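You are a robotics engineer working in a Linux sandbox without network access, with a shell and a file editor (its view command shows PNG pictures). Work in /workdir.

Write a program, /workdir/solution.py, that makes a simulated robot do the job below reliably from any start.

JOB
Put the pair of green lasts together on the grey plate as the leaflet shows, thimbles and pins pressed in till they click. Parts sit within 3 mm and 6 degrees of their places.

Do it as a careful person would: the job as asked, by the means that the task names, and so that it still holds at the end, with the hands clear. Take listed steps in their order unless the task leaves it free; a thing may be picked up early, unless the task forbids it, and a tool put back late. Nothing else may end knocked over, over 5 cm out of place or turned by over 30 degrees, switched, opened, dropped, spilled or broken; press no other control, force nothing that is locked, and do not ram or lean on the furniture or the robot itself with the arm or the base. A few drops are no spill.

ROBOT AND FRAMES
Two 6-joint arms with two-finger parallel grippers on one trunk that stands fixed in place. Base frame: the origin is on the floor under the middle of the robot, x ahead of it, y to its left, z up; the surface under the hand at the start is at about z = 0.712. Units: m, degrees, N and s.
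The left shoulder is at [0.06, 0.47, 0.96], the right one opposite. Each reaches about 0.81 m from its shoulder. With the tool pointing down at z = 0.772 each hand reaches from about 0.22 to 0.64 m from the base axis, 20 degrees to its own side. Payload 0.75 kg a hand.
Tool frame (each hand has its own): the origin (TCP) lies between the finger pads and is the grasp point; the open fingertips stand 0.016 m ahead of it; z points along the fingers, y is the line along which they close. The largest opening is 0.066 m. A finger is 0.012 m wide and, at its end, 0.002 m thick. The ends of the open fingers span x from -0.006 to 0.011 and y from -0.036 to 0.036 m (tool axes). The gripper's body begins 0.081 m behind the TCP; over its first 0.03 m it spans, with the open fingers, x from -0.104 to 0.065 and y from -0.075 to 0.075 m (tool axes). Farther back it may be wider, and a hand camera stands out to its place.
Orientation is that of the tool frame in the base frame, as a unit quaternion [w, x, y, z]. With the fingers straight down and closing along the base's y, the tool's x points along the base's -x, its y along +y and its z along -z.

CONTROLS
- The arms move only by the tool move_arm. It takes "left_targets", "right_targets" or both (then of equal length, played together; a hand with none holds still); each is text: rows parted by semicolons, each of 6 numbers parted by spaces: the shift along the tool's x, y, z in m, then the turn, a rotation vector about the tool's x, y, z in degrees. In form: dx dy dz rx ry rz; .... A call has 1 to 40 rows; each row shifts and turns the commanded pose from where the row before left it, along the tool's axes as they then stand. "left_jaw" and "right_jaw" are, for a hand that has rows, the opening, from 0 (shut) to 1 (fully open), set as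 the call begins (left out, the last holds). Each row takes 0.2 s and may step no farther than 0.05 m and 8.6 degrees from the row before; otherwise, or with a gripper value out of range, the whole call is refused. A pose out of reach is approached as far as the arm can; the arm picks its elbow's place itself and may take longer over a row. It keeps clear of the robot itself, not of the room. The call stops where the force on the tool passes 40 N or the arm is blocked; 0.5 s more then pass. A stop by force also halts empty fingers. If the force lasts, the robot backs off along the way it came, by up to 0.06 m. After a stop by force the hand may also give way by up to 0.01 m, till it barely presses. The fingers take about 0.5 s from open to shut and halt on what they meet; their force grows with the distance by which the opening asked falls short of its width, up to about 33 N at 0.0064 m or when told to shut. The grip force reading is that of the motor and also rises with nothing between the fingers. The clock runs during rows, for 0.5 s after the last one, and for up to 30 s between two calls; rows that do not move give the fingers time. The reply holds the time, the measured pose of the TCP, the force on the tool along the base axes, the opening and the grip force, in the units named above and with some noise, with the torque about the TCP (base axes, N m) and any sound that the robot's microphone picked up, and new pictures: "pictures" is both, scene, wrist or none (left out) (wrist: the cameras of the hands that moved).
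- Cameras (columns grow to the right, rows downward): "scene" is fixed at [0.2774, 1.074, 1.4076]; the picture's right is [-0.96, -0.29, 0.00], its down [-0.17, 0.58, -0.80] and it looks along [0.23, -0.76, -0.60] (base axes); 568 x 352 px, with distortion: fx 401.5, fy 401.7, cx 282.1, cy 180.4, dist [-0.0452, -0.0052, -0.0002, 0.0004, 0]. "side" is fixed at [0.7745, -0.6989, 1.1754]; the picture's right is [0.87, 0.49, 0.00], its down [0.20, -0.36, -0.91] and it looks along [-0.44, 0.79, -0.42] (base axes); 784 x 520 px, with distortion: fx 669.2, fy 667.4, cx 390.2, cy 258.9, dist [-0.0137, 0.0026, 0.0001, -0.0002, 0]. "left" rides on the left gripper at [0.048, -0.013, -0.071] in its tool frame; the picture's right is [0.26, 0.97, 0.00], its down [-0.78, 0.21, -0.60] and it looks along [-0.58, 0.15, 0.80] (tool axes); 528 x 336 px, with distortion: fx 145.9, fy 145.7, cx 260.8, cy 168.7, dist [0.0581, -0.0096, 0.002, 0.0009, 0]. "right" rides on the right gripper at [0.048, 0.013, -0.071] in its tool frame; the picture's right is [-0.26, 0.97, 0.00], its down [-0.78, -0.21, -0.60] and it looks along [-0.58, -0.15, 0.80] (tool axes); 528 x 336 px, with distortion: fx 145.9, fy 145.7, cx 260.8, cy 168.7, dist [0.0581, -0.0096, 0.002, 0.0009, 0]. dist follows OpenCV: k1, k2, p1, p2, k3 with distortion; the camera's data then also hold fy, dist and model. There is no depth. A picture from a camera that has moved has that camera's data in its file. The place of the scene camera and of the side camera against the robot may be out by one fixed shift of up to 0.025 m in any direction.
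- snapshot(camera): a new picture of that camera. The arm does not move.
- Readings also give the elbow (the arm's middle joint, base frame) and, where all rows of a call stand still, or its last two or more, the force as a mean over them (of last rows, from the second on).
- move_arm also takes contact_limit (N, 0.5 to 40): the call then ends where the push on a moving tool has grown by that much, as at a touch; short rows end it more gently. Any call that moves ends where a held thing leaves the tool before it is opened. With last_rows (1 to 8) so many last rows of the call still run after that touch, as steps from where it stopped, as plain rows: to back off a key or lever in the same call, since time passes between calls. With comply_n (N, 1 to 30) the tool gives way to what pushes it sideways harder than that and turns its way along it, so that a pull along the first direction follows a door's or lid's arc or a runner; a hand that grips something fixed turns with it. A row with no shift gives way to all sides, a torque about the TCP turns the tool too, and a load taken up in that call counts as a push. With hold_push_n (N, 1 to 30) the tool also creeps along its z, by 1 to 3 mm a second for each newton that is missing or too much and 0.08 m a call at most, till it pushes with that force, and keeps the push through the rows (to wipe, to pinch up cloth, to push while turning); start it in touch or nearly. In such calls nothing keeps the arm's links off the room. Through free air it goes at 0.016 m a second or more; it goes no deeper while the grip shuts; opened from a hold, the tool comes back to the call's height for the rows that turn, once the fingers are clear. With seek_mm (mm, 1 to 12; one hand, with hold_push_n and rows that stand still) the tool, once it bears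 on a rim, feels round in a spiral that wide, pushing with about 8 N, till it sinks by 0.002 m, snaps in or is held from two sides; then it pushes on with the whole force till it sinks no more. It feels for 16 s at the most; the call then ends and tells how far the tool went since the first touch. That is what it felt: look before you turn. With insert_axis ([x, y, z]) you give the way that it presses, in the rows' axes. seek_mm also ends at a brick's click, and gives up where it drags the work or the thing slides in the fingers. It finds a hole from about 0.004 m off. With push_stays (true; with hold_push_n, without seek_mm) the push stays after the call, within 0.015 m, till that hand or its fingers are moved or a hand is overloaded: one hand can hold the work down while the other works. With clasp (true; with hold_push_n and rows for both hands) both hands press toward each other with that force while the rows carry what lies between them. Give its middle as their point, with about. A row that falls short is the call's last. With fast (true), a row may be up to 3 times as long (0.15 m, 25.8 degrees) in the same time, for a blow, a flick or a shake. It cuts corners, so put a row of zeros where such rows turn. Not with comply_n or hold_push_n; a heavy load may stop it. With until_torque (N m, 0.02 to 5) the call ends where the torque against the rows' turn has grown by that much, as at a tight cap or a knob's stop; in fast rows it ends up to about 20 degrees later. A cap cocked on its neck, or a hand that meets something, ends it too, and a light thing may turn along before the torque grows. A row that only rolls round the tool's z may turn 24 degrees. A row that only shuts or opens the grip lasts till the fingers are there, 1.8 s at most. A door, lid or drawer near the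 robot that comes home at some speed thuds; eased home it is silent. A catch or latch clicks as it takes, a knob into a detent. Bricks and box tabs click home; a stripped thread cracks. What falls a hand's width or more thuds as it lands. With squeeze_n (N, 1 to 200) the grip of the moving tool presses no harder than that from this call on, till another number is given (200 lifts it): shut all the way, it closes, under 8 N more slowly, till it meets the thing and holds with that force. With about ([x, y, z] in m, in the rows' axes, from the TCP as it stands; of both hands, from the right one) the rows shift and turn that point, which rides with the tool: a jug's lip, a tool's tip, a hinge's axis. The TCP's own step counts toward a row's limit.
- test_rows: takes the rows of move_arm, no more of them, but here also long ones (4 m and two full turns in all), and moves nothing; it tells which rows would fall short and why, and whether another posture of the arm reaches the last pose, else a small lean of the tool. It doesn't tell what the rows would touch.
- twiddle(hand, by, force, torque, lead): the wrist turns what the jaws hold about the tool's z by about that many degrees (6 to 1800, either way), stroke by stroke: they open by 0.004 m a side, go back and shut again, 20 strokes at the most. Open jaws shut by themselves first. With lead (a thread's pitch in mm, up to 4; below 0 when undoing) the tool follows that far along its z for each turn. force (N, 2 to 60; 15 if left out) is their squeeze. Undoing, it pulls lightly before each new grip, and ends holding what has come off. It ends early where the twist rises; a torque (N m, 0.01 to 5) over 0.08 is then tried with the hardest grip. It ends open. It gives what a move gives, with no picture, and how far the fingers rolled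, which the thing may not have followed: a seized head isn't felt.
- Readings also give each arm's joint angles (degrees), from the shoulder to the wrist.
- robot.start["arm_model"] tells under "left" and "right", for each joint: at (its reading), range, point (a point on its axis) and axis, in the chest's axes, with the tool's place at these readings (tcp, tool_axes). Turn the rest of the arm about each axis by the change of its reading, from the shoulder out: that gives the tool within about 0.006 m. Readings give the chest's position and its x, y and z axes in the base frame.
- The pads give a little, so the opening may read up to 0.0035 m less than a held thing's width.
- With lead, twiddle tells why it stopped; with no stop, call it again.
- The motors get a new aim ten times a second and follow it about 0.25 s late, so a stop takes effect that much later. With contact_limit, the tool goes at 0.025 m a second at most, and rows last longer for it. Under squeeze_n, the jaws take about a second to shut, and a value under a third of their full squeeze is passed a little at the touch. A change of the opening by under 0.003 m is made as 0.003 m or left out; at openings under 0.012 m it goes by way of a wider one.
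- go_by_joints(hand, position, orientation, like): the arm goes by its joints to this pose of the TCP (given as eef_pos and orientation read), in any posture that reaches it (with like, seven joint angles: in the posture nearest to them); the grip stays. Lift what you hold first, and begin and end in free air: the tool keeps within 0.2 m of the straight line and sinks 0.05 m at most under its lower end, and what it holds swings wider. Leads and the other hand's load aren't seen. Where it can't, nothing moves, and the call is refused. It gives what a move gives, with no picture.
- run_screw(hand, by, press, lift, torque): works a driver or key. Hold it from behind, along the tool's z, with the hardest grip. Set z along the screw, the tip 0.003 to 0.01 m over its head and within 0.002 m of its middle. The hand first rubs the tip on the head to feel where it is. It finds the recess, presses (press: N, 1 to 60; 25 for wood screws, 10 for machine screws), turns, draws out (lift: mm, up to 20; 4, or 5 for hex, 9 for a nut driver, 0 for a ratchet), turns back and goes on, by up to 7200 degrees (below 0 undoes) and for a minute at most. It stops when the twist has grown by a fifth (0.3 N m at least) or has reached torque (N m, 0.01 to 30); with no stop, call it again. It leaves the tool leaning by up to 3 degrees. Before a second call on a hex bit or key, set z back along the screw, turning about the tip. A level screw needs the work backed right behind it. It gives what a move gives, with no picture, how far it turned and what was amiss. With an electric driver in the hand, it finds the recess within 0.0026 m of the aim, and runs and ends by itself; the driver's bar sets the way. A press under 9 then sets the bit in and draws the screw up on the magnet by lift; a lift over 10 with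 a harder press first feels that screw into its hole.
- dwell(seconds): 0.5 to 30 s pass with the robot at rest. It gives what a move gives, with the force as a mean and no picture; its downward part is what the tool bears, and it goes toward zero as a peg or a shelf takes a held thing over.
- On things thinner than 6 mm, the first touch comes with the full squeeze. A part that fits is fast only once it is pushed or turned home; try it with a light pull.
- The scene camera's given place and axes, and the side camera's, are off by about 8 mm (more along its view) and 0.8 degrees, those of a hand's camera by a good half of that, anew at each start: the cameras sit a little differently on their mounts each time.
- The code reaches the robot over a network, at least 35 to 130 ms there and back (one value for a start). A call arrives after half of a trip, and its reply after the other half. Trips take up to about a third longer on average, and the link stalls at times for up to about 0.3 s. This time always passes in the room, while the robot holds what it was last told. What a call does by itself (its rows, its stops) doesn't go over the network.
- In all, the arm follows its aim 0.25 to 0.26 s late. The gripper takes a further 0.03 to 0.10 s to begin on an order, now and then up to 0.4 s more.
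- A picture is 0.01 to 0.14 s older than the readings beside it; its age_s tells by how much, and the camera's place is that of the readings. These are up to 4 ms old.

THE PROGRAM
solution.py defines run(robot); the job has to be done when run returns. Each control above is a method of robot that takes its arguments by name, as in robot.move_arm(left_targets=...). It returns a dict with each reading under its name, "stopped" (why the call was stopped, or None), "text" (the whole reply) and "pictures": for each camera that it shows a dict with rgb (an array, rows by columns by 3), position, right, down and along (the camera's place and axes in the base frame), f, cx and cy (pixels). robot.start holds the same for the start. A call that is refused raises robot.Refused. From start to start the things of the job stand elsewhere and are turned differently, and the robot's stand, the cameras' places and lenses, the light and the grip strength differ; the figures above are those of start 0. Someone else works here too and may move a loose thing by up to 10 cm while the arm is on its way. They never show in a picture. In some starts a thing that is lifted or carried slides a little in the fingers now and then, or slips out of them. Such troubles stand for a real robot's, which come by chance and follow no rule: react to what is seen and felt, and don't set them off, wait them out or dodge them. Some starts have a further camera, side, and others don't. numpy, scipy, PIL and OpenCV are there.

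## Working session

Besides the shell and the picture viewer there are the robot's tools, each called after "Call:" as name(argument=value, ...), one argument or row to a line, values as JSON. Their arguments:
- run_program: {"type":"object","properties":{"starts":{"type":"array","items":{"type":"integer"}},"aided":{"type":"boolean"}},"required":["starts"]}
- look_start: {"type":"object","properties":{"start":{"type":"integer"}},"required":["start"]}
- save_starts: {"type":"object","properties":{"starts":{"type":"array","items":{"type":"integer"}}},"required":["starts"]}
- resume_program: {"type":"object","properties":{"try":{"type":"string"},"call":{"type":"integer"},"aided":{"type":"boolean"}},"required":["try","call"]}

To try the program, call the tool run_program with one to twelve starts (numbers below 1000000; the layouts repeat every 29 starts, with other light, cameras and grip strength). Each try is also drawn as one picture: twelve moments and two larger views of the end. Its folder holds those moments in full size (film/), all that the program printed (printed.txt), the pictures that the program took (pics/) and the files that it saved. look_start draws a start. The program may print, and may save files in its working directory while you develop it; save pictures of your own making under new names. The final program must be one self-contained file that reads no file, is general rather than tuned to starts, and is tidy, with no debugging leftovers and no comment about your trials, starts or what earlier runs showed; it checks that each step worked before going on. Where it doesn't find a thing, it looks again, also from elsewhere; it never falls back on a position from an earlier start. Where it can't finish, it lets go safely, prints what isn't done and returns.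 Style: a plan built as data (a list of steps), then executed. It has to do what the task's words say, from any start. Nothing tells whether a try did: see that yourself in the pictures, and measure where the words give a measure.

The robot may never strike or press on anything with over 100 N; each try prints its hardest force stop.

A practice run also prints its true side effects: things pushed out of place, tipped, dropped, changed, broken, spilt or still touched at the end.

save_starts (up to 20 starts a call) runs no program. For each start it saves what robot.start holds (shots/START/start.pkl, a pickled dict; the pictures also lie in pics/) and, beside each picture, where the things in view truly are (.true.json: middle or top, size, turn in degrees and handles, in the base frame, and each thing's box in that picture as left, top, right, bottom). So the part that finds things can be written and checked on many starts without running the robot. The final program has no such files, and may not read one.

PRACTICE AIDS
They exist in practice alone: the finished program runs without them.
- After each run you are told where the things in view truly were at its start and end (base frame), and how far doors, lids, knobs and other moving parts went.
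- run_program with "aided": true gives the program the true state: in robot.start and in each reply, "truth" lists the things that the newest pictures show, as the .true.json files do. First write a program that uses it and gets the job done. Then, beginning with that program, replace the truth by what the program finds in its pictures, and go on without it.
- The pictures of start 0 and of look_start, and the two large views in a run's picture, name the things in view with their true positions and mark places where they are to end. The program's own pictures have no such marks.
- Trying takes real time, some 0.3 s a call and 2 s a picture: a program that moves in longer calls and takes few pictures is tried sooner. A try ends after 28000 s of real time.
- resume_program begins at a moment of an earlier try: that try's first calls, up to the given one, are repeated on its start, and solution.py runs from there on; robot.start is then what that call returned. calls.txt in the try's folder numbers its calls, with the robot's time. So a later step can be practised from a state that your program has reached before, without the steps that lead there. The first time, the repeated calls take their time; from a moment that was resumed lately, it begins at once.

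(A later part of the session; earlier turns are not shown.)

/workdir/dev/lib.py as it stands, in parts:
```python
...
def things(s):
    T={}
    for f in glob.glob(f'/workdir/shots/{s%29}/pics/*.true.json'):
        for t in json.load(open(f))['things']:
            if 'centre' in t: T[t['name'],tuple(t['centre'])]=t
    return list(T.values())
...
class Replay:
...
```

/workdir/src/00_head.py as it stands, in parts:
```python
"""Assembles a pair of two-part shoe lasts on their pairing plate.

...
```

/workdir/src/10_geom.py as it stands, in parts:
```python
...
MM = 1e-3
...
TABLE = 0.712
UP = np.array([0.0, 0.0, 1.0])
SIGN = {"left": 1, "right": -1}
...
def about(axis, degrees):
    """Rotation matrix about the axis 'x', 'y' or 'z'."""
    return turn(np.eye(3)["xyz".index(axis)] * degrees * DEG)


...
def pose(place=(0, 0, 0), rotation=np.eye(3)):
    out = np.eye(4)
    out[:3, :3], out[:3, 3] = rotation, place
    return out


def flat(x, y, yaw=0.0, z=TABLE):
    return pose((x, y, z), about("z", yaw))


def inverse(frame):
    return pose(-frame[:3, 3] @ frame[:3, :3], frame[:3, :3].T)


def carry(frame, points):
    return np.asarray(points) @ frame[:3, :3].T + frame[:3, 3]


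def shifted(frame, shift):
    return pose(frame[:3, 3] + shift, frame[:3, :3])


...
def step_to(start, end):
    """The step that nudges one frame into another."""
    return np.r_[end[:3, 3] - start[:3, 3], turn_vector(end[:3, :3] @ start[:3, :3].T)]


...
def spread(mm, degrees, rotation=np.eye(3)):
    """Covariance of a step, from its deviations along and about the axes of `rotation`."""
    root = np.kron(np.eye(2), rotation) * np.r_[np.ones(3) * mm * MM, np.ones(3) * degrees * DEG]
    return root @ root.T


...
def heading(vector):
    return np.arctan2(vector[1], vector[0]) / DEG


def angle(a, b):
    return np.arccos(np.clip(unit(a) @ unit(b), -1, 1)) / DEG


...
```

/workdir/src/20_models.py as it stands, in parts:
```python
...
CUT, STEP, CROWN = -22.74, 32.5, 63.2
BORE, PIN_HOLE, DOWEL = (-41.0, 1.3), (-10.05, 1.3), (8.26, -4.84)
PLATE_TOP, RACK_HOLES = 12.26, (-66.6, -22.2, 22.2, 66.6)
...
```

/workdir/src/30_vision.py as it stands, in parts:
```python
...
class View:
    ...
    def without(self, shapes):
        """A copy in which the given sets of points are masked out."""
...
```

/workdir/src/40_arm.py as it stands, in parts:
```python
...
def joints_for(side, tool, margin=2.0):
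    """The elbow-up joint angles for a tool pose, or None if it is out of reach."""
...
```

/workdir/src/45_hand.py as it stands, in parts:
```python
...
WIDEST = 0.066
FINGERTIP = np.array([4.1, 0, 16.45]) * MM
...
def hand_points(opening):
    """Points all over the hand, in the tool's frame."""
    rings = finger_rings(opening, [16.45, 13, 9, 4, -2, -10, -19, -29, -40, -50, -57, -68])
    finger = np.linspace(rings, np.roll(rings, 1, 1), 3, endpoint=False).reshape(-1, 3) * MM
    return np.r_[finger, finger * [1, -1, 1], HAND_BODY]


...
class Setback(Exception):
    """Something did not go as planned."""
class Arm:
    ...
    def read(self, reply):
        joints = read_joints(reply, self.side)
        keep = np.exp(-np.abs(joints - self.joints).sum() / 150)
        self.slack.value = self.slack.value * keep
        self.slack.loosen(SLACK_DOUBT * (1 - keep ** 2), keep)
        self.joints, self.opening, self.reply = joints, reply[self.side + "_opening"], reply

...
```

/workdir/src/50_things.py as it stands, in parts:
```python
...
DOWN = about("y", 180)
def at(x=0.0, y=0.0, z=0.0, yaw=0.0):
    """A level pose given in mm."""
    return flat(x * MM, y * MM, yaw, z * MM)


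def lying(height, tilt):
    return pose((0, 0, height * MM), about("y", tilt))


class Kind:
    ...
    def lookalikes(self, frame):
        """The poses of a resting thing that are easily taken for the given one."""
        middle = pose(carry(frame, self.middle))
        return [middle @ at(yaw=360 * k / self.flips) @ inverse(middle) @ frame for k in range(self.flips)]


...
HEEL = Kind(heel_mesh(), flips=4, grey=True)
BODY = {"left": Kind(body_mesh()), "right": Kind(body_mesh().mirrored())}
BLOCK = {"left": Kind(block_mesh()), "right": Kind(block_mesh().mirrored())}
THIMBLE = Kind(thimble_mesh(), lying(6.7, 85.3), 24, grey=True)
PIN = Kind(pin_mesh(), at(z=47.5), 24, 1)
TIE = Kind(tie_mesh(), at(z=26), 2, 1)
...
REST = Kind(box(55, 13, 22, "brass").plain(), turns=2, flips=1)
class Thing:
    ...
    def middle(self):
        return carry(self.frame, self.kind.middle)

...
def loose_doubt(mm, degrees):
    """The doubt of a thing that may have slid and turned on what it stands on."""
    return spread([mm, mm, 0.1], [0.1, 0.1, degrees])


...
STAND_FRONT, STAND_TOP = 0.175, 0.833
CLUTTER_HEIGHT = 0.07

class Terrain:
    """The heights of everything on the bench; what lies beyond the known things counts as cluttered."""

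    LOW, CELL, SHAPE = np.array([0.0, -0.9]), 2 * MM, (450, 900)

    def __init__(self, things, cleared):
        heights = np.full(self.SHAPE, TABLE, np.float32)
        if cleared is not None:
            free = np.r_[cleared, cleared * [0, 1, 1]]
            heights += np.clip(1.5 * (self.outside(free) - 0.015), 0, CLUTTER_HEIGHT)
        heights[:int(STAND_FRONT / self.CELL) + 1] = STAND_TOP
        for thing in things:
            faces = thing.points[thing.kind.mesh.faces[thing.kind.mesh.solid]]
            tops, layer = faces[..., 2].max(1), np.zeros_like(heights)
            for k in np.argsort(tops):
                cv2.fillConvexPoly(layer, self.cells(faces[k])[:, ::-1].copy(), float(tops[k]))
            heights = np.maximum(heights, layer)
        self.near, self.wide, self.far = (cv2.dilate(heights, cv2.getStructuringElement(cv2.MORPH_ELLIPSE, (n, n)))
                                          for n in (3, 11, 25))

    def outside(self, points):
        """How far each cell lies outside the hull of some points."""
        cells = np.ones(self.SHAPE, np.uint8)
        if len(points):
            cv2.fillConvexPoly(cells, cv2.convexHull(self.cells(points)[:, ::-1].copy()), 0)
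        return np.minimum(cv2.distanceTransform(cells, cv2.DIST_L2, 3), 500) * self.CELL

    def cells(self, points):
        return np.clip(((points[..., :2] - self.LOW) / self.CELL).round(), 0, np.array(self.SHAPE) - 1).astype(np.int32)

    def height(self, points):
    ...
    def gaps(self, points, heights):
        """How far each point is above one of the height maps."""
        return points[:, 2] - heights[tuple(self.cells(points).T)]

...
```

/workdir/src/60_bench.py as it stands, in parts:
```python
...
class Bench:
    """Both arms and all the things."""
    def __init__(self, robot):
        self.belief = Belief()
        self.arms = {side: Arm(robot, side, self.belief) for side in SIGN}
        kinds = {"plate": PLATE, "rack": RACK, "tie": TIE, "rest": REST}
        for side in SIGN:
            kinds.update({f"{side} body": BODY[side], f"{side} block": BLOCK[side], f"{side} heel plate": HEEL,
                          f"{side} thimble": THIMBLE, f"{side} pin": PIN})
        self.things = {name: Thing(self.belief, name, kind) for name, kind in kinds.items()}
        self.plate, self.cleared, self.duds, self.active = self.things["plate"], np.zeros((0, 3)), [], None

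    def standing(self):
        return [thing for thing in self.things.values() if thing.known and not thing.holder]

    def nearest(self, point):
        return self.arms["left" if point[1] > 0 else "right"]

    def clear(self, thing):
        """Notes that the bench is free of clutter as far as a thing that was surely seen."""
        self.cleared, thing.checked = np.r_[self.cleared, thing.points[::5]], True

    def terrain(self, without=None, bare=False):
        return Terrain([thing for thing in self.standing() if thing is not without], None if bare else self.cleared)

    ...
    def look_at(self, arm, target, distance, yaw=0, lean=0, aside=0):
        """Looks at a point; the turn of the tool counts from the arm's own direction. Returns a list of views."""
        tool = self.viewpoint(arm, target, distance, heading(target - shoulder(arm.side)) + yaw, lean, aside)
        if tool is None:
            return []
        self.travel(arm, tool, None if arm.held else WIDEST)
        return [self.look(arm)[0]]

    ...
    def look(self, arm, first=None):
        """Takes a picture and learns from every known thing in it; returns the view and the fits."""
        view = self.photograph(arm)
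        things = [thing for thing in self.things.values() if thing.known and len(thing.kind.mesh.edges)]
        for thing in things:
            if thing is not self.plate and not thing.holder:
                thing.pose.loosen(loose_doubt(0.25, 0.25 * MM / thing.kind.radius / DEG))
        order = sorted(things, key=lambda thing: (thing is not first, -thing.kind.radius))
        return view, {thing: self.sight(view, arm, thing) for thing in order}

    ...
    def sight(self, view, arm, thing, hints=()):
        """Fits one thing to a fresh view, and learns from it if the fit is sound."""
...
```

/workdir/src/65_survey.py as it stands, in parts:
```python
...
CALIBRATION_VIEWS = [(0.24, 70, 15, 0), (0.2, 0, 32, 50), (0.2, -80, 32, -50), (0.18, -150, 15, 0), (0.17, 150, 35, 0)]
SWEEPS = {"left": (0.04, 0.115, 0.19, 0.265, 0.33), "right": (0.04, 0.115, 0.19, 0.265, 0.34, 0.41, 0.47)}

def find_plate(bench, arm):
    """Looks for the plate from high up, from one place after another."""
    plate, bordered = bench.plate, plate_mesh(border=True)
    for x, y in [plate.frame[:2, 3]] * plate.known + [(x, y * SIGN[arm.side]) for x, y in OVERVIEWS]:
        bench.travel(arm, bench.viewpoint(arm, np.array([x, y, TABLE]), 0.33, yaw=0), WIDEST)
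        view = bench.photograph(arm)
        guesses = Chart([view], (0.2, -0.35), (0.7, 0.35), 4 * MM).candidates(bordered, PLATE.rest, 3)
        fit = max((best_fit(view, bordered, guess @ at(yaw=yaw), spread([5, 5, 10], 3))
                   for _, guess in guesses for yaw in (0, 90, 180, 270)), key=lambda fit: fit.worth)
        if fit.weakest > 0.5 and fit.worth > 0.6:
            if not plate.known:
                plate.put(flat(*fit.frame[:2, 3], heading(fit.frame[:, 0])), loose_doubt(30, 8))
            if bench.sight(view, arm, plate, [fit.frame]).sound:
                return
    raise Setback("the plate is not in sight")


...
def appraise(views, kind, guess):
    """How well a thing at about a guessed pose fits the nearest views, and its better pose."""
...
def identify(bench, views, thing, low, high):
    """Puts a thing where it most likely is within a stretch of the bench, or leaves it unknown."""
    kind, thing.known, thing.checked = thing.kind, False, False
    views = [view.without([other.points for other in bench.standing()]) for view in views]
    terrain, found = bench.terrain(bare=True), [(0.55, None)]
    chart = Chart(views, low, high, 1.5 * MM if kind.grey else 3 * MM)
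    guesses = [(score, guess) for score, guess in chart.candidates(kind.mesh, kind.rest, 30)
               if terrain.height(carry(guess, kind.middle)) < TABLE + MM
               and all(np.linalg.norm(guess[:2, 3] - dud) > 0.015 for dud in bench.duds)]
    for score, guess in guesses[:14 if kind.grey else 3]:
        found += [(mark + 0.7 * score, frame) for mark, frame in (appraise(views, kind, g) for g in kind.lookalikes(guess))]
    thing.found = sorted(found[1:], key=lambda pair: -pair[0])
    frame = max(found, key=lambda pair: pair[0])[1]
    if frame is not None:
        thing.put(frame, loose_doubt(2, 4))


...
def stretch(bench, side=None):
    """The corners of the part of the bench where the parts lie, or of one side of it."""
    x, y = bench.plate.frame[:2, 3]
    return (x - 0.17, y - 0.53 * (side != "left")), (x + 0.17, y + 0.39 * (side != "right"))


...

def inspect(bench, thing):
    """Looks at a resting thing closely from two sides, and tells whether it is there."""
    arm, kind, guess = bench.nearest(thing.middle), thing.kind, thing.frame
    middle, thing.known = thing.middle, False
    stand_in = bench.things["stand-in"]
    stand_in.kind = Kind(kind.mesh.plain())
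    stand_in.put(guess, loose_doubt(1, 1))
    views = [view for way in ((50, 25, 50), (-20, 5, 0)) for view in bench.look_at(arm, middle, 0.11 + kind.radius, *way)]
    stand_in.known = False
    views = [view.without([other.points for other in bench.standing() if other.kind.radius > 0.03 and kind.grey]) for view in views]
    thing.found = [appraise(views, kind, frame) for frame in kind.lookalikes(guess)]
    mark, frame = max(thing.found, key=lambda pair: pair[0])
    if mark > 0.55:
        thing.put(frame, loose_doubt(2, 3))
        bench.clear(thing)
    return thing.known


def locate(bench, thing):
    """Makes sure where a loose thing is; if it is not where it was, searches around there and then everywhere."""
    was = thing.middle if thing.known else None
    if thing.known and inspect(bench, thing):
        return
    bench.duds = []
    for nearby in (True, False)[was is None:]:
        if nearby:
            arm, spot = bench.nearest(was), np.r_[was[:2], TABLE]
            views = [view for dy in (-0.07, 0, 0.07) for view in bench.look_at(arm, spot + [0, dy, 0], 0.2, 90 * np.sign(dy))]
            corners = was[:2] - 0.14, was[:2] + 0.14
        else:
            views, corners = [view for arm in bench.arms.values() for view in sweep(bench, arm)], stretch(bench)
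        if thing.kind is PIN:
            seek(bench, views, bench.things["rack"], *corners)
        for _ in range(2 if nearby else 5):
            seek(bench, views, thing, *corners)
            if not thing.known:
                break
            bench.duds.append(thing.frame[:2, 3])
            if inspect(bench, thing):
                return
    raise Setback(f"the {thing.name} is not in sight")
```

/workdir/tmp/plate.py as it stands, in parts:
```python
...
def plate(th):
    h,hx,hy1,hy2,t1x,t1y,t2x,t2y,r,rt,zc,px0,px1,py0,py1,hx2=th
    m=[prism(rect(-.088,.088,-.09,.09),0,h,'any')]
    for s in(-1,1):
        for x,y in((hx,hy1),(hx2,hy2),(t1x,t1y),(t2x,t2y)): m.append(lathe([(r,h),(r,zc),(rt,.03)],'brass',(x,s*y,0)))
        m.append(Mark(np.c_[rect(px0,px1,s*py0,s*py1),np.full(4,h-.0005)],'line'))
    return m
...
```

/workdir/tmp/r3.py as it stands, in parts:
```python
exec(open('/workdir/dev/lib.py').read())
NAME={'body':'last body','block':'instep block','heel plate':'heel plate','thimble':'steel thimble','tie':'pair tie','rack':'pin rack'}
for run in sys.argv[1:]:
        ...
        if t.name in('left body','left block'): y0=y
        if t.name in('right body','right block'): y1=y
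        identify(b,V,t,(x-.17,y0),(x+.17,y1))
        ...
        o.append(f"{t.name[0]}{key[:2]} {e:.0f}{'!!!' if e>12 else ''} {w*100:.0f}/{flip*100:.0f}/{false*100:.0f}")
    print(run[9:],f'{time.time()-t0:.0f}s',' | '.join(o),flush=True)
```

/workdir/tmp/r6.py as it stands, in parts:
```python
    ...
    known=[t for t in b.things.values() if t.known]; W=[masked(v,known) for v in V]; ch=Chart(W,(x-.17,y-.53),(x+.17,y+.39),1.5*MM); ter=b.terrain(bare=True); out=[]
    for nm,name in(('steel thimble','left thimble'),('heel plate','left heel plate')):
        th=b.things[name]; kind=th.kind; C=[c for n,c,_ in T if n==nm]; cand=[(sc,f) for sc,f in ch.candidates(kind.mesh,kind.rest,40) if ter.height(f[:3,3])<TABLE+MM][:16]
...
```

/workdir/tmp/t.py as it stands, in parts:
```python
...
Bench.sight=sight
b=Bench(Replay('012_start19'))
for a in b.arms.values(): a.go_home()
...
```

```bash
cd /workdir; python3 - <<'E'
p='src/65_survey.py'; s=open(p).read()
a=s.index('def inspect'); b=s.index('def locate')
s=s[:a]+'''def inspect(bench, thing):
    """Looks at a resting thing closely from two sides, and tells whether it is there."""
    arm, kind, thing.checked = bench.nearest(thing.middle), thing.kind, False
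    views = [view for way in CLOSE_VIEWS for view in bench.look_at(arm, thing.middle, 0.11 + kind.radius, *way)]
    screens = [other.points for other in bench.standing() if other.kind in (*BODY.values(), TIE) and other is not thing]
    views = [view.without(screens) for view in views]
    thing.found = [appraise(views, kind, frame) for frame in kind.lookalikes(thing.frame)]
    mark, frame = max(thing.found, key=lambda pair: pair[0])
    thing.known = mark > 0.55
    if thing.known:
        thing.put(frame, loose_doubt(2, 3))
        bench.clear(thing)
    return thing.known


'''+s[b:]
s=s.replace('''SWEEPS = {''','''CLOSE_VIEWS = [(50, 25, 50), (-20, 5, 0)]
SWEEPS = {''')
open(p,'w').write(s)
p='src/60_bench.py'; s=open(p).read()
s=s.replace("if thing.known and len(thing.kind.mesh.edges)]","if thing.known and thing.checked and thing.kind is not REST]")
open(p,'w').write(s)
p='src/65_survey.py'; s=open(p).read()
s=s.replace('''            if bench.sight(view, arm, plate, [fit.frame]).sound:
                return
''','''            if bench.sight(view, arm, plate, [fit.frame]).sound:
                plate.checked = True
                return
''')
open(p,'w').write(s)
E
cat > src/70_plan.py <<'E'


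# ---------------------------------------------------------------- seats and grasps

class Seat:
    """Where a part belongs, and how it goes in; all heights count from its final place, in mm.

    It first meets its seat with the point `tip` at the height `entry`, and is let go at the height `release`.
    Till it is near its entry it keeps `aside` of its place.
    """

    def __init__(self, bases, local, tip=(0, 0, 0), entry=0.0, release=0.0, aside=(0, 0, 0)):
        self.bases, self.local, self.tip, self.aside = bases, local, np.array(tip) * MM, np.array(aside) * MM
        self.entry, self.release = entry * MM, release * MM

    def frame(self, bench):
        frames = [bench.things[name].frame for name in self.bases] or [np.eye(4)]
        if len(frames) == 2:
            left, right = (frame[:3, 3] for frame in frames)
            frames = [pose((left + right) / 2, about("z", heading(left - right)))]
        return frames[0] @ self.local

    def error(self, bench, thing):
        """The step from a thing to the nearest of the poses in which it sits."""
        steps = [step_to(thing.frame, self.frame(bench) @ spin) for spin in thing.kind.spins]
        step = min(steps, key=lambda step: np.linalg.norm(step[3:]))
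        return step * [1, 1, 1, 1, 1, len(steps) <= 2]


SEATS = {"tie": Seat(["left thimble", "right thimble"], at(z=16), (0, 0, -22), entry=22)}
for hand, sense in SIGN.items():
    SEATS.update({
        f"{hand} heel plate": Seat(["plate"], at(-50.6, 43.3 * sense, PLATE_TOP - 2), entry=2),
        f"{hand} body": Seat(["plate"], at(0, 42 * sense, PLATE_TOP), (-25, 0, 0), entry=11),
        f"{hand} thimble": Seat([f"{hand} body"], at(BORE[0], BORE[1] * sense, CROWN - 13), (0, 0, -16), entry=29, release=20.5),
        f"{hand} block": Seat([f"{hand} body"], at(0.2, 0, STEP), (DOWEL[0], DOWEL[1] * sense, 0), entry=6.5, aside=(4, 0, 0)),
        f"{hand} pin": Seat([f"{hand} block"], at(PIN_HOLE[0], PIN_HOLE[1] * sense, CROWN - STEP), (0, 0, -44), entry=44, release=20)})


class Grasp:
    """A way to hold a part: where the fingertips are on it, how wide it is there, and how the tool stands, in mm and degrees.

    With a positive pitch the camera rises. The part may turn by `play` out of the plane of the jaws.
    """

    def __init__(self, point, width, yaw, pitch, roll=0, cost=0.0, play=0.7, depth=0.0):
        rotation = about("z", yaw) @ DOWN @ about("y", pitch) @ about("x", roll)
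        self.pad = FINGERTIP - UP * depth * MM
        self.tool = pose(np.array(point) * MM - rotation @ self.pad, rotation)
        self.width, self.cost, self.play = width * MM, cost, play
        self.opening = min(self.width + 0.014, WIDEST)
        self.hand = hand_points(self.opening)


def grasps(point, width, pitches, rolls, **more):
    """Grasps from both ends at all the leans given, the upright ones preferred."""
    return [Grasp(point, width, yaw, pitch, roll, abs(pitch) / 25 + abs(roll) / 6, **more)
            for yaw in (0, 180) for pitch in pitches for roll in rolls]


LEANS = (0, 10, -10, 20, -20, 30, -30)
GRASPS = {
    HEEL: grasps((-0.5, 0, 5.2), 25.1, LEANS, (0, 5, -5), play=4),
    THIMBLE: [Grasp((0, 0, 0), 11.3, 0, pitch, cost=cost, depth=2.2)
              for pitch, cost in ((55, 0), (62, 0.4), (70, 1.2), (47, 0.4), (-55, 1.5), (-65, 2))],
    PIN: [Grasp((0, 0, 7), 12.3, 0, pitch, cost=abs(pitch + 10) / 25 + (pitch > 0), depth=3.5)
          for pitch in (0, -10, -20, -30, -40, -48, -55, 20, 35, 50)],
    TIE: grasps((0, 0, 7), 15.5, LEANS + (40, -40), (0, 6, -6), depth=3.5)}
for hand, sense in SIGN.items():
    GRASPS[BODY[hand]] = grasps((-10, 0.5 * sense, 15), 47, LEANS, (0, 6, -6, 12, -12), play=3, depth=2)
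    GRASPS[BLOCK[hand]] = grasps((-8, 0.8 * sense, 5.5), 46, LEANS, (0, 5, -5), play=4)


def strain(side, tool, hand, terrain, rise=0.05):
    """How awkward a pose is for an arm; endless if it is out of reach or the hand would touch something."""
    joints = joints_for(side, tool, 4)
    if joints is None or joints_for(side, shifted(tool, UP * rise), 0) is None:
        return np.inf
    points, finger = carry(tool, hand), hand[:, 2] > -0.025
    near, wide = terrain.gaps(points[finger], terrain.near), terrain.gaps(points[~finger], terrain.wide)
    if near.min() < 0.5 * MM or wide.min() < 2 * MM:
        return np.inf
    limits = np.array([(50 - joints[2]) / 15, (28 - joints[4]) / 12, (abs(joints[5]) - 150) / 20, (0.012 - wide.min()) / 0.008])
    return np.maximum(limits, 0).sum() + abs(joints[5]) / 600


def best_spin(side, frame, kind, held, hand, terrain, rise=0.05):
    """The least strain in holding a thing at a pose, and the turn about its axis that gives it."""
    return min(((strain(side, frame @ spin @ held, hand, terrain, rise), spin) for spin in kind.spins), key=lambda pair: pair[0])


def ways(bench, thing, frame, terrain, choices, rise=0.05):
    """The strain of each choice of arm and grasp that can hold a thing at a pose."""
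    strains = {(side, grasp): best_spin(side, frame, thing.kind, grasp.tool, grasp.hand, terrain, rise)[0] for side, grasp in choices}
    return {choice: value for choice, value in strains.items() if value < np.inf}


def cheapest(starts, ends):
    both = [(starts[choice] + ends[choice] + choice[1].cost, choice) for choice in starts if choice in ends]
    return min(both, key=lambda pair: pair[0], default=(np.inf, None))


def free_spots(bench, thing, terrain):
    """Poses at which a thing can be set down on the bench between the other things."""
    kind, outside = thing.kind, terrain.outside(bench.cleared)
    (x0, y0), (x1, y1) = stretch(bench)
    for x, y, yaw in itertools.product(np.arange(x0, x1, 0.025), np.arange(y0, y1, 0.025), range(0, 360, 30)):
        frame = flat(x, y, yaw) @ kind.rest
        cells = tuple(terrain.cells(carry(frame, kind.mesh.points[::2])).T)
        if outside[cells].max() == 0 and terrain.wide[cells].max() < TABLE + MM:
            yield frame


def choose(bench, thing, seat):
    """The arm, grasp and seat for a thing's next move: its own seat, or a spot on the way where it can be taken anew."""
    terrain, goal = bench.terrain(without=thing), seat.frame(bench)
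    choices = list(itertools.product(SIGN, GRASPS[thing.kind]))
    starts = ways(bench, thing, thing.frame, terrain, choices)
    ends = ways(bench, thing, shifted(goal, UP * seat.release), terrain, choices, seat.entry - seat.release + 0.02)
    cost, choice = cheapest(starts, ends)
    if cost > 4 and thing.kind not in (PIN, TIE):
        spots = sorted(free_spots(bench, thing, terrain), key=lambda spot: np.linalg.norm(spot[:2, 3] - goal[:2, 3] + [0.05, 0]))
        for spot in spots[:240]:
            there, first = cheapest(starts, ways(bench, thing, spot, terrain, starts))
            onward = cheapest(ways(bench, thing, spot, terrain, ends), ends)[0] if first else np.inf
            if 2 + there / 2 + onward < cost:
                cost, choice, seat = 2 + there / 2 + onward, first, Seat([], spot)
    if choice is None:
        raise Setback(f"there is no way to move the {thing.name}")
    thing.cost = cost
    return bench.arms[choice[0]], choice[1], seat
E
cat > tmp/pl.py <<'E'
exec(open('/workdir/dev/lib.py').read())
def setup(s):
    b=Bench(Replay('012_start19')); T=things(s); g=lambda n:sorted([t for t in T if t['name']==n],key=lambda t:-t['centre'][1])
    def put(name,t,dyaw=0):
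        th=b.things[name]; f=flat(0,0,t['yaw']+dyaw)@th.kind.rest; m=carry(f,th.kind.middle); th.put(shifted(f,np.r_[np.array(t['centre'][:2])-m[:2],0]),spread(1,1)); b.clear(th)
    put('plate',g('pairing plate')[0],90); put('tie',g('pair tie')[0]); b.things['rest'].put(b.things['tie'].frame@inverse(TIE.rest),spread(1,1))
    P=g('brass pin'); c=np.mean([p['centre'] for p in P],0); put('rack',dict(centre=c,yaw=heading(np.array(P[0]['centre'])-P[1]['centre'])))
    for k,side in enumerate(SIGN):
        put(side+' body',g(side+' last body')[0]); put(side+' block',g(side+' instep block')[0]); put(side+' heel plate',g('heel plate')[k]); put(side+' thimble',g('steel thimble')[k],180*(s//29%2)); put(side+' pin',P[k])
    return b
for s in map(int,sys.argv[1:]):
    try: b=setup(s)
    except Exception as e: print(s,'no data',e); continue
    o=[]; t0=time.time()
    for name in [f'{h} {n}' for n in('heel plate','body','thimble','block','pin') for h in SIGN]+['tie']:
        th=b.things[name]; w=''
        try:
          for leg in range(3):
            arm,g,seat=choose(b,th,SEATS[name]); w+=f'{arm.side[0].upper()}{th.cost:.1f}'; th.put(seat.frame(b),spread(1,1))
            if seat is SEATS[name]: break
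            w+='>'
        except Setback: w+='FAIL'; th.put(SEATS[name].frame(b),spread(1,1))
        o.append(name[0]+name.split()[-1][:2]+' '+w)
    print(s,f'{time.time()-t0:.0f}s',' '.join(o),flush=True)
E
export OMP_NUM_THREADS=1 OPENBLAS_NUM_THREADS=1; time (seq 0 28 | xargs -P2 -n15 timeout 500 python3 tmp/pl.py)
```

```text
0 1s lpl L0.4 rpl R0.2 lbo L0.1 rbo R0.6 lth FAIL rth R0.3 lbl L0.3 rbl R0.6 lpi R1.0 rpi R0.0 tti L0.3
15 4s lpl L0.3 rpl L1.4 lbo L0.1 rbo L1.2 lth L0.0 rth FAIL lbl L0.5 rbl R2.4>L0.1 lpi R1.8 rpi R0.6 tti L0.1
16 2s lpl L0.5 rpl R0.7 lbo L0.2 rbo R0.2 lth R1.0 rth FAIL lbl L0.3 rbl R0.1 lpi R0.0 rpi R0.1 tti L0.7
1 no data list index out of range
2 5s lpl L0.4 rpl R2.9>L0.7 lbo L0.1 rbo R3.7>L1.2 lth FAIL rth FAIL lbl L0.5 rbl R2.5>L0.3 lpi R2.4 rpi R1.0 tti L0.1
17 no data list index out of range
18 1s lpl L2.0 rpl R0.1 lbo L1.8 rbo R0.1 lth R0.3 rth FAIL lbl L1.7 rbl R1.9 lpi R0.0 rpi R0.0 tti L1.7
3 1s lpl L0.2 rpl R1.1 lbo L0.1 rbo R2.0 lth R2.1 rth R1.0 lbl L0.1 rbl R1.6 lpi R1.4 rpi R0.5 tti L0.1
19 2s lpl L0.1 rpl FAIL lbo L0.3 rbo R0.2 lth FAIL rth R1.8 lbl L0.5 rbl FAIL lpi R0.6 rpi R0.1 tti L0.5
4 1s lpl L0.1 rpl R0.3 lbo L0.2 rbo R0.2 lth FAIL rth R0.3 lbl L0.5 rbl R0.5 lpi R0.3 rpi R0.1 tti L0.1
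20 1s lpl L0.1 rpl R0.6 lbo L0.1 rbo R0.6 lth FAIL rth R1.4 lbl L0.3 rbl R1.2 lpi R1.0 rpi R0.0 tti L0.3
5 1s lpl R0.6 rpl R0.3 lbo L1.1 rbo R0.1 lth R0.8 rth FAIL lbl L1.1 rbl R0.7 lpi R0.1 rpi R0.1 tti L1.1
6 1s lpl L0.1 rpl R0.3 lbo L0.2 rbo R0.1 lth R1.6 rth R0.6 lbl L0.1 rbl R0.5 lpi R0.0 rpi R0.1 tti L0.6
21 2s lpl L0.2 rpl R0.8 lbo L0.3 rbo R0.2 lth FAIL rth FAIL lbl L0.4 rbl R0.3 lpi R0.5 rpi R0.0 tti L0.1
7 1s lpl L0.5 rpl R0.2 lbo L0.1 rbo R0.7 lth R0.3 rth R1.3 lbl L0.3 rbl R0.7 lpi R1.0 rpi R0.0 tti L0.3
22 2s lpl L0.7 rpl R0.6 lbo L1.1 rbo R0.1 lth FAIL rth R2.1 lbl L1.3 rbl FAIL lpi R0.1 rpi R0.1 tti L1.1
23 1s lpl L0.3 rpl R0.4 lbo L0.1 rbo R1.0 lth R1.5 rth R2.2 lbl L0.4 rbl R2.1 lpi R1.0 rpi R0.0 tti L0.1
8 3s lpl L0.9 rpl R1.3 lbo L0.1 rbo R1.0 lth L0.5 rth R1.1 lbl L0.3 rbl R3.3>L0.5 lpi R1.0 rpi R0.0 tti L0.1
24 1s lpl L0.3 rpl R0.7 lbo L0.3 rbo R0.3 lth L0.7 rth R0.6 lbl L0.5 rbl R0.7 lpi R1.0 rpi R0.0 tti L0.2
9 1s lpl L0.2 rpl R0.2 lbo L0.1 rbo R0.6 lth R0.3 rth FAIL lbl L0.1 rbl R1.5 lpi R1.0 rpi R0.0 tti L0.3
10 1s lpl L0.1 rpl R0.3 lbo L0.2 rbo R0.1 lth R0.3 rth FAIL lbl L0.2 rbl R0.5 lpi R0.1 rpi R0.0 tti L0.5
25 3s lpl L0.2 rpl R1.5 lbo L0.1 rbo R2.0 lth R1.5 rth FAIL lbl L0.2 rbl R3.2>L0.8 lpi R1.4 rpi R0.5 tti L0.1
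11 1s lpl L0.7 rpl R0.2 lbo L0.2 rbo R0.2 lth R1.2 rth FAIL lbl L0.2 rbl R1.0 lpi R0.3 rpi R0.1 tti L0.3
26 1s lpl FAIL rpl R0.1 lbo L3.7 rbo R0.1 lth R0.3 rth R0.2 lbl L3.0 rbl R1.1 lpi R0.5 rpi R0.0 tti L3.4
27 1s lpl L0.3 rpl R0.7 lbo L0.8 rbo R0.1 lth R0.3 rth R0.5 lbl L0.8 rbl R0.2 lpi R0.6 rpi R0.0 tti L1.0
28 1s lpl L0.3 rpl R1.8 lbo L2.2 rbo R1.5 lth R1.5 rth FAIL lbl L0.7 rbl R2.0 lpi R1.4 rpi R0.5 tti L0.9
12 4s lpl L0.3 rpl R0.6 lbo L0.1 rbo R1.0 lth FAIL rth FAIL lbl L0.8 rbl R2.9>L0.6 lpi R1.0 rpi R0.1 tti L0.1
13 1s lpl L0.2 rpl R0.1 lbo L0.8 rbo R0.1 lth R0.7 rth FAIL lbl L0.8 rbl R0.4 lpi R0.6 rpi R0.0 tti L1.1
14 1s lpl L0.6 rpl R0.7 lbo L0.1 rbo R0.2 lth R0.3 rth FAIL lbl L0.3 rbl R0.4 lpi R0.6 rpi R0.0 tti L0.1
real	0m27.641s
user	0m49.258s
sys	0m0.695s
```

```bash
cd /workdir; sed -i 's/(47, 0.4), (-55, 1.5), (-65, 2))\]/(47, 0.4), (-55, 1.5), (-65, 2), (80, 3), (90, 3), (-80, 3))]/' src/70_plan.py
python3 - <<'E'
p='tmp/pl.py'; s=open(p).read()
s=s.replace("        except Setback: w+='FAIL';","""        except Setback:
          ter=b.terrain(without=th); ch=list(itertools.product(SIGN,GRASPS[th.kind])); S=SEATS[name]
          st=ways(b,th,th.frame,ter,ch); en=ways(b,th,shifted(S.frame(b),UP*S.release),ter,ch)
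          w+=f'FAIL(at {th.middle[:2]} yaw {heading(th.frame[:,2 if th.kind is THIMBLE else 0]):.0f} starts {len(st)} ends {len(en)} spots {len(list(free_spots(b,th,ter)))})';""")
s=s.replace("o.append(name[0]","if 'F' in w or '>' in w or th.cost>2.5: o.append(name[0]").replace("    print(s,f'","    if o: print(s,f'")
open(p,'w').write(s)
E
export OMP_NUM_THREADS=1 OPENBLAS_NUM_THREADS=1; time (seq 0 28 | xargs -P2 -n15 timeout 500 python3 tmp/pl.py)
```

```text
0 3s lth R3.9>L0.2
15 10s rth R4.1>L0.1 rbl R2.4>L0.1
1 no data list index out of range
2 13s rpl R2.9>L0.7 rbo R3.7>L1.2 lth L4.0>L0.2 rth R3.7>L0.1 rbl R2.5>L0.3
16 8s rth R4.2>R0.2
4 2s lth FAIL(at [ 0.25 -0.21] yaw 169 starts 1 ends 12 spots 1022)
17 no data list index out of range
18 7s rth R4.2>R0.2
5 9s rth R4.2>R0.2
19 4s rpl FAIL(at [ 0.21 -0.29] yaw -66 starts 0 ends 26 spots 238) lth FAIL(at [ 0.38 -0.27] yaw -158 starts 3 ends 12 spots 856) rbl FAIL(at [ 0.21 -0.16] yaw 17 starts 0 ends 65 spots 677)
20 2s lth FAIL(at [ 0.55 -0.11] yaw 80 starts 0 ends 12 spots 806)
8 3s rbl R3.3>L0.5
9 6s rth R4.2>R0.2
21 10s lth R5.1>L1.3 rth R4.1>R0.2
22 3s lth R4.2>R0.2 rbl FAIL(at [ 0.41 -0.31] yaw 10 starts 0 ends 42 spots 557)
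10 8s rth R4.2>R0.2
11 2s rth FAIL(at [ 0.24 -0.26] yaw 155 starts 0 ends 12 spots 938)
25 3s rth FAIL(at [ 0.56 -0.11] yaw 146 starts 0 ends 12 spots 1372) rbl R3.2>L0.8
26 2s lpl FAIL(at [0.6  0.13] yaw 95 starts 0 ends 7 spots 182) lbo L3.7 lbl L3.0 tti L3.4
28 1s rth R3.4
12 10s lth FAIL(at [ 0.32 -0.33] yaw 119 starts 4 ends 12 spots 1158) rth R3.7>L0.1 rbl R2.9>L0.6
13 7s rth R3.7>L0.1
14 2s rth FAIL(at [ 0.42 -0.24] yaw -120 starts 0 ends 12 spots 968)
real	1m8.331s
user	1m59.925s
sys	0m0.522s
```

```bash
cd /workdir; cat > tmp/pl2.py <<'E'
exec(open('/workdir/tmp/pl.py').read().split('for s in map')[0])
order=[f'{h} {n}' for n in('heel plate','body','thimble','block','pin') for h in SIGN]+['tie']
for s,name in((19,'right block'),(22,'right block'),(20,'left thimble'),(14,'right thimble'),(25,'right thimble'),(11,'right thimble'),(4,'left thimble'),(12,'left thimble'),(26,'left heel plate')):
    b=setup(s)
    for n in order[:order.index(name)]: b.things[n].put(SEATS[n].frame(b),spread(1,1))
    th=b.things[name]; ter=b.terrain(without=th); R=[]
    for side in SIGN:
      for k,g in enumerate(GRASPS[th.kind]):
        for sp in th.kind.spins:
            tool=th.frame@sp@g.tool; P=carry(tool,g.hand); fi=g.hand[:,2]>-.025; gap=np.where(fi,ter.gaps(P,ter.near),ter.gaps(P,ter.wide)-.0015); i=gap.argmin()
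            R.append((joints_for(side,tool,4) is not None,round(gap[i]*1e3,1),side,k,(g.hand[i]*1e3).round(),P[i].round(3),round(angle(tool[:3,2],-UP))))
    R.sort(key=lambda r:r[:2],reverse=True); print(s,name,th.middle,R[0])
E
python3 tmp/pl2.py
```

```text
19 right block [ 0.21 -0.16  0.73] (True, np.float64(-11.4), 'right', 15, array([-29., -80., -57.]), array([ 0.28, -0.22,  0.77]), 30)
22 right block [ 0.41 -0.31  0.73] (True, np.float64(-0.5), 'right', 4, array([ -7., -54., -40.]), array([ 0.42, -0.36,  0.78]), 11)
20 left thimble [ 0.55 -0.11  0.72] (True, np.float64(0.4), 'right', 7, array([ -1., -15.,  16.]), array([ 0.54, -0.11,  0.71]), 16)
14 right thimble [ 0.42 -0.24  0.72] (True, np.float64(-3.0), 'right', 7, array([-1., 15., 16.]), array([ 0.41, -0.23,  0.71]), 30)
25 right thimble [ 0.56 -0.11  0.72] (True, np.float64(0.4), 'right', 6, array([  9., -15.,  16.]), array([ 0.54, -0.12,  0.71]), 16)
11 right thimble [ 0.24 -0.26  0.72] (True, np.float64(0.4), 'right', 7, array([-1., 15., 16.]), array([ 0.25, -0.25,  0.71]), 16)
4 left thimble [ 0.25 -0.21  0.72] (True, np.float64(4.1), 'right', 7, array([-1., 13., 16.]), array([ 0.26, -0.2 ,  0.72]), 5)
12 left thimble [ 0.32 -0.33  0.72] (True, np.float64(4.1), 'right', 6, array([ 9., 13., 16.]), array([ 0.33, -0.32,  0.72]), 5)
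26 left heel plate [0.6  0.13 0.72] (True, np.float64(-10.6), 'left', 41, array([ 30.,  70., -57.]), array([0.66, 0.2 , 0.77]), 30)
```

```bash
cd /workdir; python3 - <<'E'
p='src/50_things.py'; s=open(p).read()
a=s.index('class Terrain:'); b=s.index('    def outside(self')
s=s[:a]+'''class Terrain:
    """The heights of everything on the bench, widened by various margins.

    Beyond the things that were seen, clutter is feared; it counts in the two widest maps only.
    """

    LOW, CELL, SHAPE = np.array([0.0, -0.9]), 2 * MM, (450, 900)

    def __init__(self, things, cleared):
        heights = np.full(self.SHAPE, TABLE, np.float32)
        heights[:int(STAND_FRONT / self.CELL) + 1] = STAND_TOP
        for thing in things:
            faces = thing.points[thing.kind.mesh.faces[thing.kind.mesh.solid]]
            tops, layer = faces[..., 2].max(1), np.zeros_like(heights)
            for k in np.argsort(tops):
                cv2.fillConvexPoly(layer, self.cells(faces[k])[:, ::-1].copy(), float(tops[k]))
            heights = np.maximum(heights, layer)
        clutter = TABLE + np.clip(1.5 * (self.outside(np.r_[cleared, cleared * [0, 1, 1]]) - 0.025), 0, CLUTTER_HEIGHT)
        feared = np.maximum(heights, clutter)
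        self.near, self.close, self.wide, self.far = (cv2.dilate(layer, cv2.getStructuringElement(cv2.MORPH_ELLIPSE, (n, n)))
                                                      for layer, n in ((heights, 3), (heights, 5), (feared, 11), (feared, 25)))

'''+s[b:]
open(p,'w').write(s)
p='src/60_bench.py'; s=open(p).read()
s=s.replace("def terrain(self, without=None, bare=False):","def terrain(self, without=None):").replace("None if bare else self.cleared","self.cleared")
open(p,'w').write(s)
p='src/65_survey.py'; s=open(p).read()
s=s.replace("bench.terrain(bare=True)","bench.terrain()")
open(p,'w').write(s)
p='src/70_plan.py'; s=open(p).read()
a=s.index('    points, finger = carry'); b=s.index('def best_spin')
s=s[:a]+'''    points, tips = carry(tool, hand), hand[:, 2] > -0.005
    if terrain.gaps(points[tips], terrain.near).min() < 0.5 * MM or terrain.gaps(points[~tips], terrain.close).min() < 1.5 * MM:
        return np.inf
    crowding = np.interp(terrain.gaps(points[~tips], terrain.wide).min(), [-0.04, -0.005, 0.012], [5, 1.5, 0])
    limits = np.array([(50 - joints[2]) / 15, (28 - joints[4]) / 12, (abs(joints[5]) - 150) / 20])
    return crowding + np.maximum(limits, 0).sum() + abs(joints[5]) / 600


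'''+s[b:]
s=s.replace('''    HEEL: grasps((-0.5, 0, 5.2), 25.1, LEANS, (0, 5, -5), play=4),
''','''    HEEL: grasps((-0.5, 0, 5.2), 25.1, LEANS, (0,), play=4)
    + [Grasp((-0.5, y, 5.2 + abs(pitch) / 25), 4.6, yaw, pitch, cost=0.8 + abs(pitch) / 25, play=8)
       for y in (-10.2, 10.2) for yaw in range(0, 360, 45) for pitch in (0, 15, -15, 30, -30, -42)],
''')
a=s.index('        spots = sorted(free_spots'); b=s.index('    if choice is None')
s=s[:a]+'''        halfway = (thing.frame[:2, 3] + 2 * goal[:2, 3]) / 3 - [0.05, 0]
        spots = sorted(free_spots(bench, thing, terrain), key=lambda spot: np.linalg.norm(spot[:2, 3] - halfway))
        for count, spot in enumerate(spots):
            there, first = cheapest(starts, ways(bench, thing, spot, terrain, starts))
            onward = cheapest(ways(bench, thing, spot, terrain, ends), ends)[0] if first else np.inf
            if 2 + there / 2 + onward < cost:
                cost, choice, seat = 2 + there / 2 + onward, first, Seat([], spot)
            if cost < 3.5 + count / 60:
                break
'''+s[b:]
open(p,'w').write(s)
E
export OMP_NUM_THREADS=1 OPENBLAS_NUM_THREADS=1; time (seq 0 57 | xargs -P2 -n29 timeout 500 python3 tmp/pl.py | grep -v 'no data' | sort -n)
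```

```text
0 2s lth R3.9>L0.2
2 2s rpl R3.6 rbo R3.8 lth L3.9>L0.2 rbl R3.4>L0.9
4 2s lth R3.9>R0.3
5 1s rth R3.3
9 1s rth R2.8
10 1s rth R3.6
11 4s rth R5.8>R0.2
12 1s rth R2.6 rbl R3.2
13 2s rth R3.7>L0.1
14 2s rth FAIL(at [ 0.42 -0.24] yaw -120 starts 0 ends 12 spots 968)
15 2s rth R3.7 rbl R2.8>L0.4
16 1s rth R2.6
19 2s rpl R3.8>R0.2 lth R3.1 rbl FAIL(at [ 0.21 -0.16] yaw 17 starts 0 ends 65 spots 677)
20 2s lth FAIL(at [ 0.55 -0.11] yaw 80 starts 0 ends 12 spots 806)
21 1s lth R2.7 rth R3.2
22 2s lth R3.8>R0.2
23 2s lth R3.6>L0.2
25 2s rth FAIL(at [ 0.56 -0.11] yaw 146 starts 0 ends 12 spots 1372) rbl R2.8
26 1s lpl L4.4 lbo L3.7 lbl L3.3 tti L3.3
31 2s rpl R3.7 rbo R3.8 rbl R3.4>L0.9
33 2s rth R3.9>R0.2
34 1s rth R3.0
35 1s rth R2.7
38 1s rth R2.8
39 1s rth R3.2
40 1s lth R2.7
41 1s lth R2.8 rbl R3.2
43 1s lth R2.7
44 2s lth R3.1 rth R3.6 rbl R2.8>L0.4
47 2s rth R4.1>R0.3
48 3s rpl R3.8>R0.2 lth R4.1>R0.3 rth R2.5 rbl FAIL(at [ 0.21 -0.16] yaw 17 starts 0 ends 65 spots 678)
51 1s lth R2.8 rth R3.2
53 2s lth FAIL(at [0.47 0.02] yaw 1 starts 0 ends 12 spots 754)
54 2s lth L2.9 rth FAIL(at [ 0.56 -0.11] yaw -34 starts 0 ends 12 spots 1371) rbl R2.8
55 2s lpl L4.4 lbo L3.7 lth R3.9>R0.3 lbl L3.3 tti L3.3
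56 2s rth R3.9>R0.2
57 1s lth R3.0
real	0m45.783s
user	1m27.057s
sys	0m0.769s
```

```bash
cd /workdir; python3 - <<'E'
p='src/70_plan.py'; s=open(p).read()
a=s.index('    THIMBLE: ['); b=s.index('    PIN: [')
s=s[:a]+'''    THIMBLE: [Grasp((0, 0, 0), 11.3, 0, pitch, cost=cost + (depth < 2) * 1.5, depth=depth, spare=11) for depth in (2.2, 0.8)
              for pitch, cost in ((55, 0), (62, 0.4), (70, 1.2), (47, 0.4), (-55, 1.5), (-65, 2), (80, 3), (90, 3), (-80, 3))],
'''+s[b:]
s=s.replace("play=0.7, depth=0.0):","play=0.7, depth=0.0, spare=14):").replace("min(self.width + 0.014, WIDEST)","min(self.width + spare * MM, WIDEST)")
s=s.replace("LEANS, (0, 5, -5), play=4)","LEANS + (15, -15, 25, -25), (0, 5, -5), play=4, spare=11)")
open(p,'w').write(s)
p='src/50_things.py'; s=open(p).read()
s=s.replace("lying(6.7, 85.3), 24,","lying(6.7, 85.3), 36,"); open(p,'w').write(s)
p='tmp/pl2.py'; s=open(p).read()
a=s.index('for s,name in'); b=s.index('    b=setup')
s=s[:a]+"for s,name in((19,'right block'),(20,'left thimble'),(14,'right thimble'),(25,'right thimble'),(53,'left thimble')):\n"+s[b:]
s=s.replace("-.025;","-.005;").replace("ter.wide)-.0015","ter.close)-.001").replace("R[0])","R[0],R[1],[(n,t.middle[:2]) for n,t in b.things.items() if t is not th and np.linalg.norm(t.middle-th.middle)<.11])")
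open(p,'w').write(s)
E
python3 tmp/pl2.py
```

```text
19 right block [ 0.21 -0.16  0.73] (True, np.float64(0.4), 'right', 64, array([ 31.,  82., -68.]), array([ 0.28, -0.23,  0.78]), 25) (True, np.float64(-7.3), 'right', 51, array([ 30.,  78., -57.]), array([ 0.28, -0.22,  0.77]), 30) [('left pin', array([ 0.28, -0.23]))]
20 left thimble [ 0.55 -0.11  0.72] (True, np.float64(3.2), 'right', 16, array([ -1., -13.,  16.]), array([ 0.54, -0.11,  0.71]), 11) (True, np.float64(1.8), 'right', 7, array([ -1., -13.,  16.]), array([ 0.54, -0.11,  0.71]), 11) []
14 right thimble [ 0.42 -0.24  0.72] (True, np.float64(3.3), 'right', 16, array([ 13., -21.,  -2.]), array([ 0.43, -0.26,  0.74]), 5) (True, np.float64(3.2), 'right', 16, array([-1., 13., 16.]), array([ 0.41, -0.23,  0.71]), 11) [('rack', array([ 0.4 , -0.28])), ('left pin', array([ 0.38, -0.28])), ('right block', array([ 0.35, -0.21])), ('right pin', array([ 0.43, -0.28]))]
25 right thimble [ 0.56 -0.11  0.72] (True, np.float64(3.2), 'right', 15, array([  9., -13.,  16.]), array([ 0.54, -0.12,  0.71]), 11) (True, np.float64(3.2), 'right', 17, array([-1., 13., 16.]), array([ 0.54, -0.12,  0.71]), 11) []
53 left thimble [0.47 0.02 0.72] (True, np.float64(3.2), 'left', 16, array([ -1., -13.,  16.]), array([0.47, 0.03, 0.71]), 11) (True, np.float64(1.8), 'left', 7, array([ -1., -13.,  16.]), array([0.47, 0.03, 0.71]), 11) []
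```

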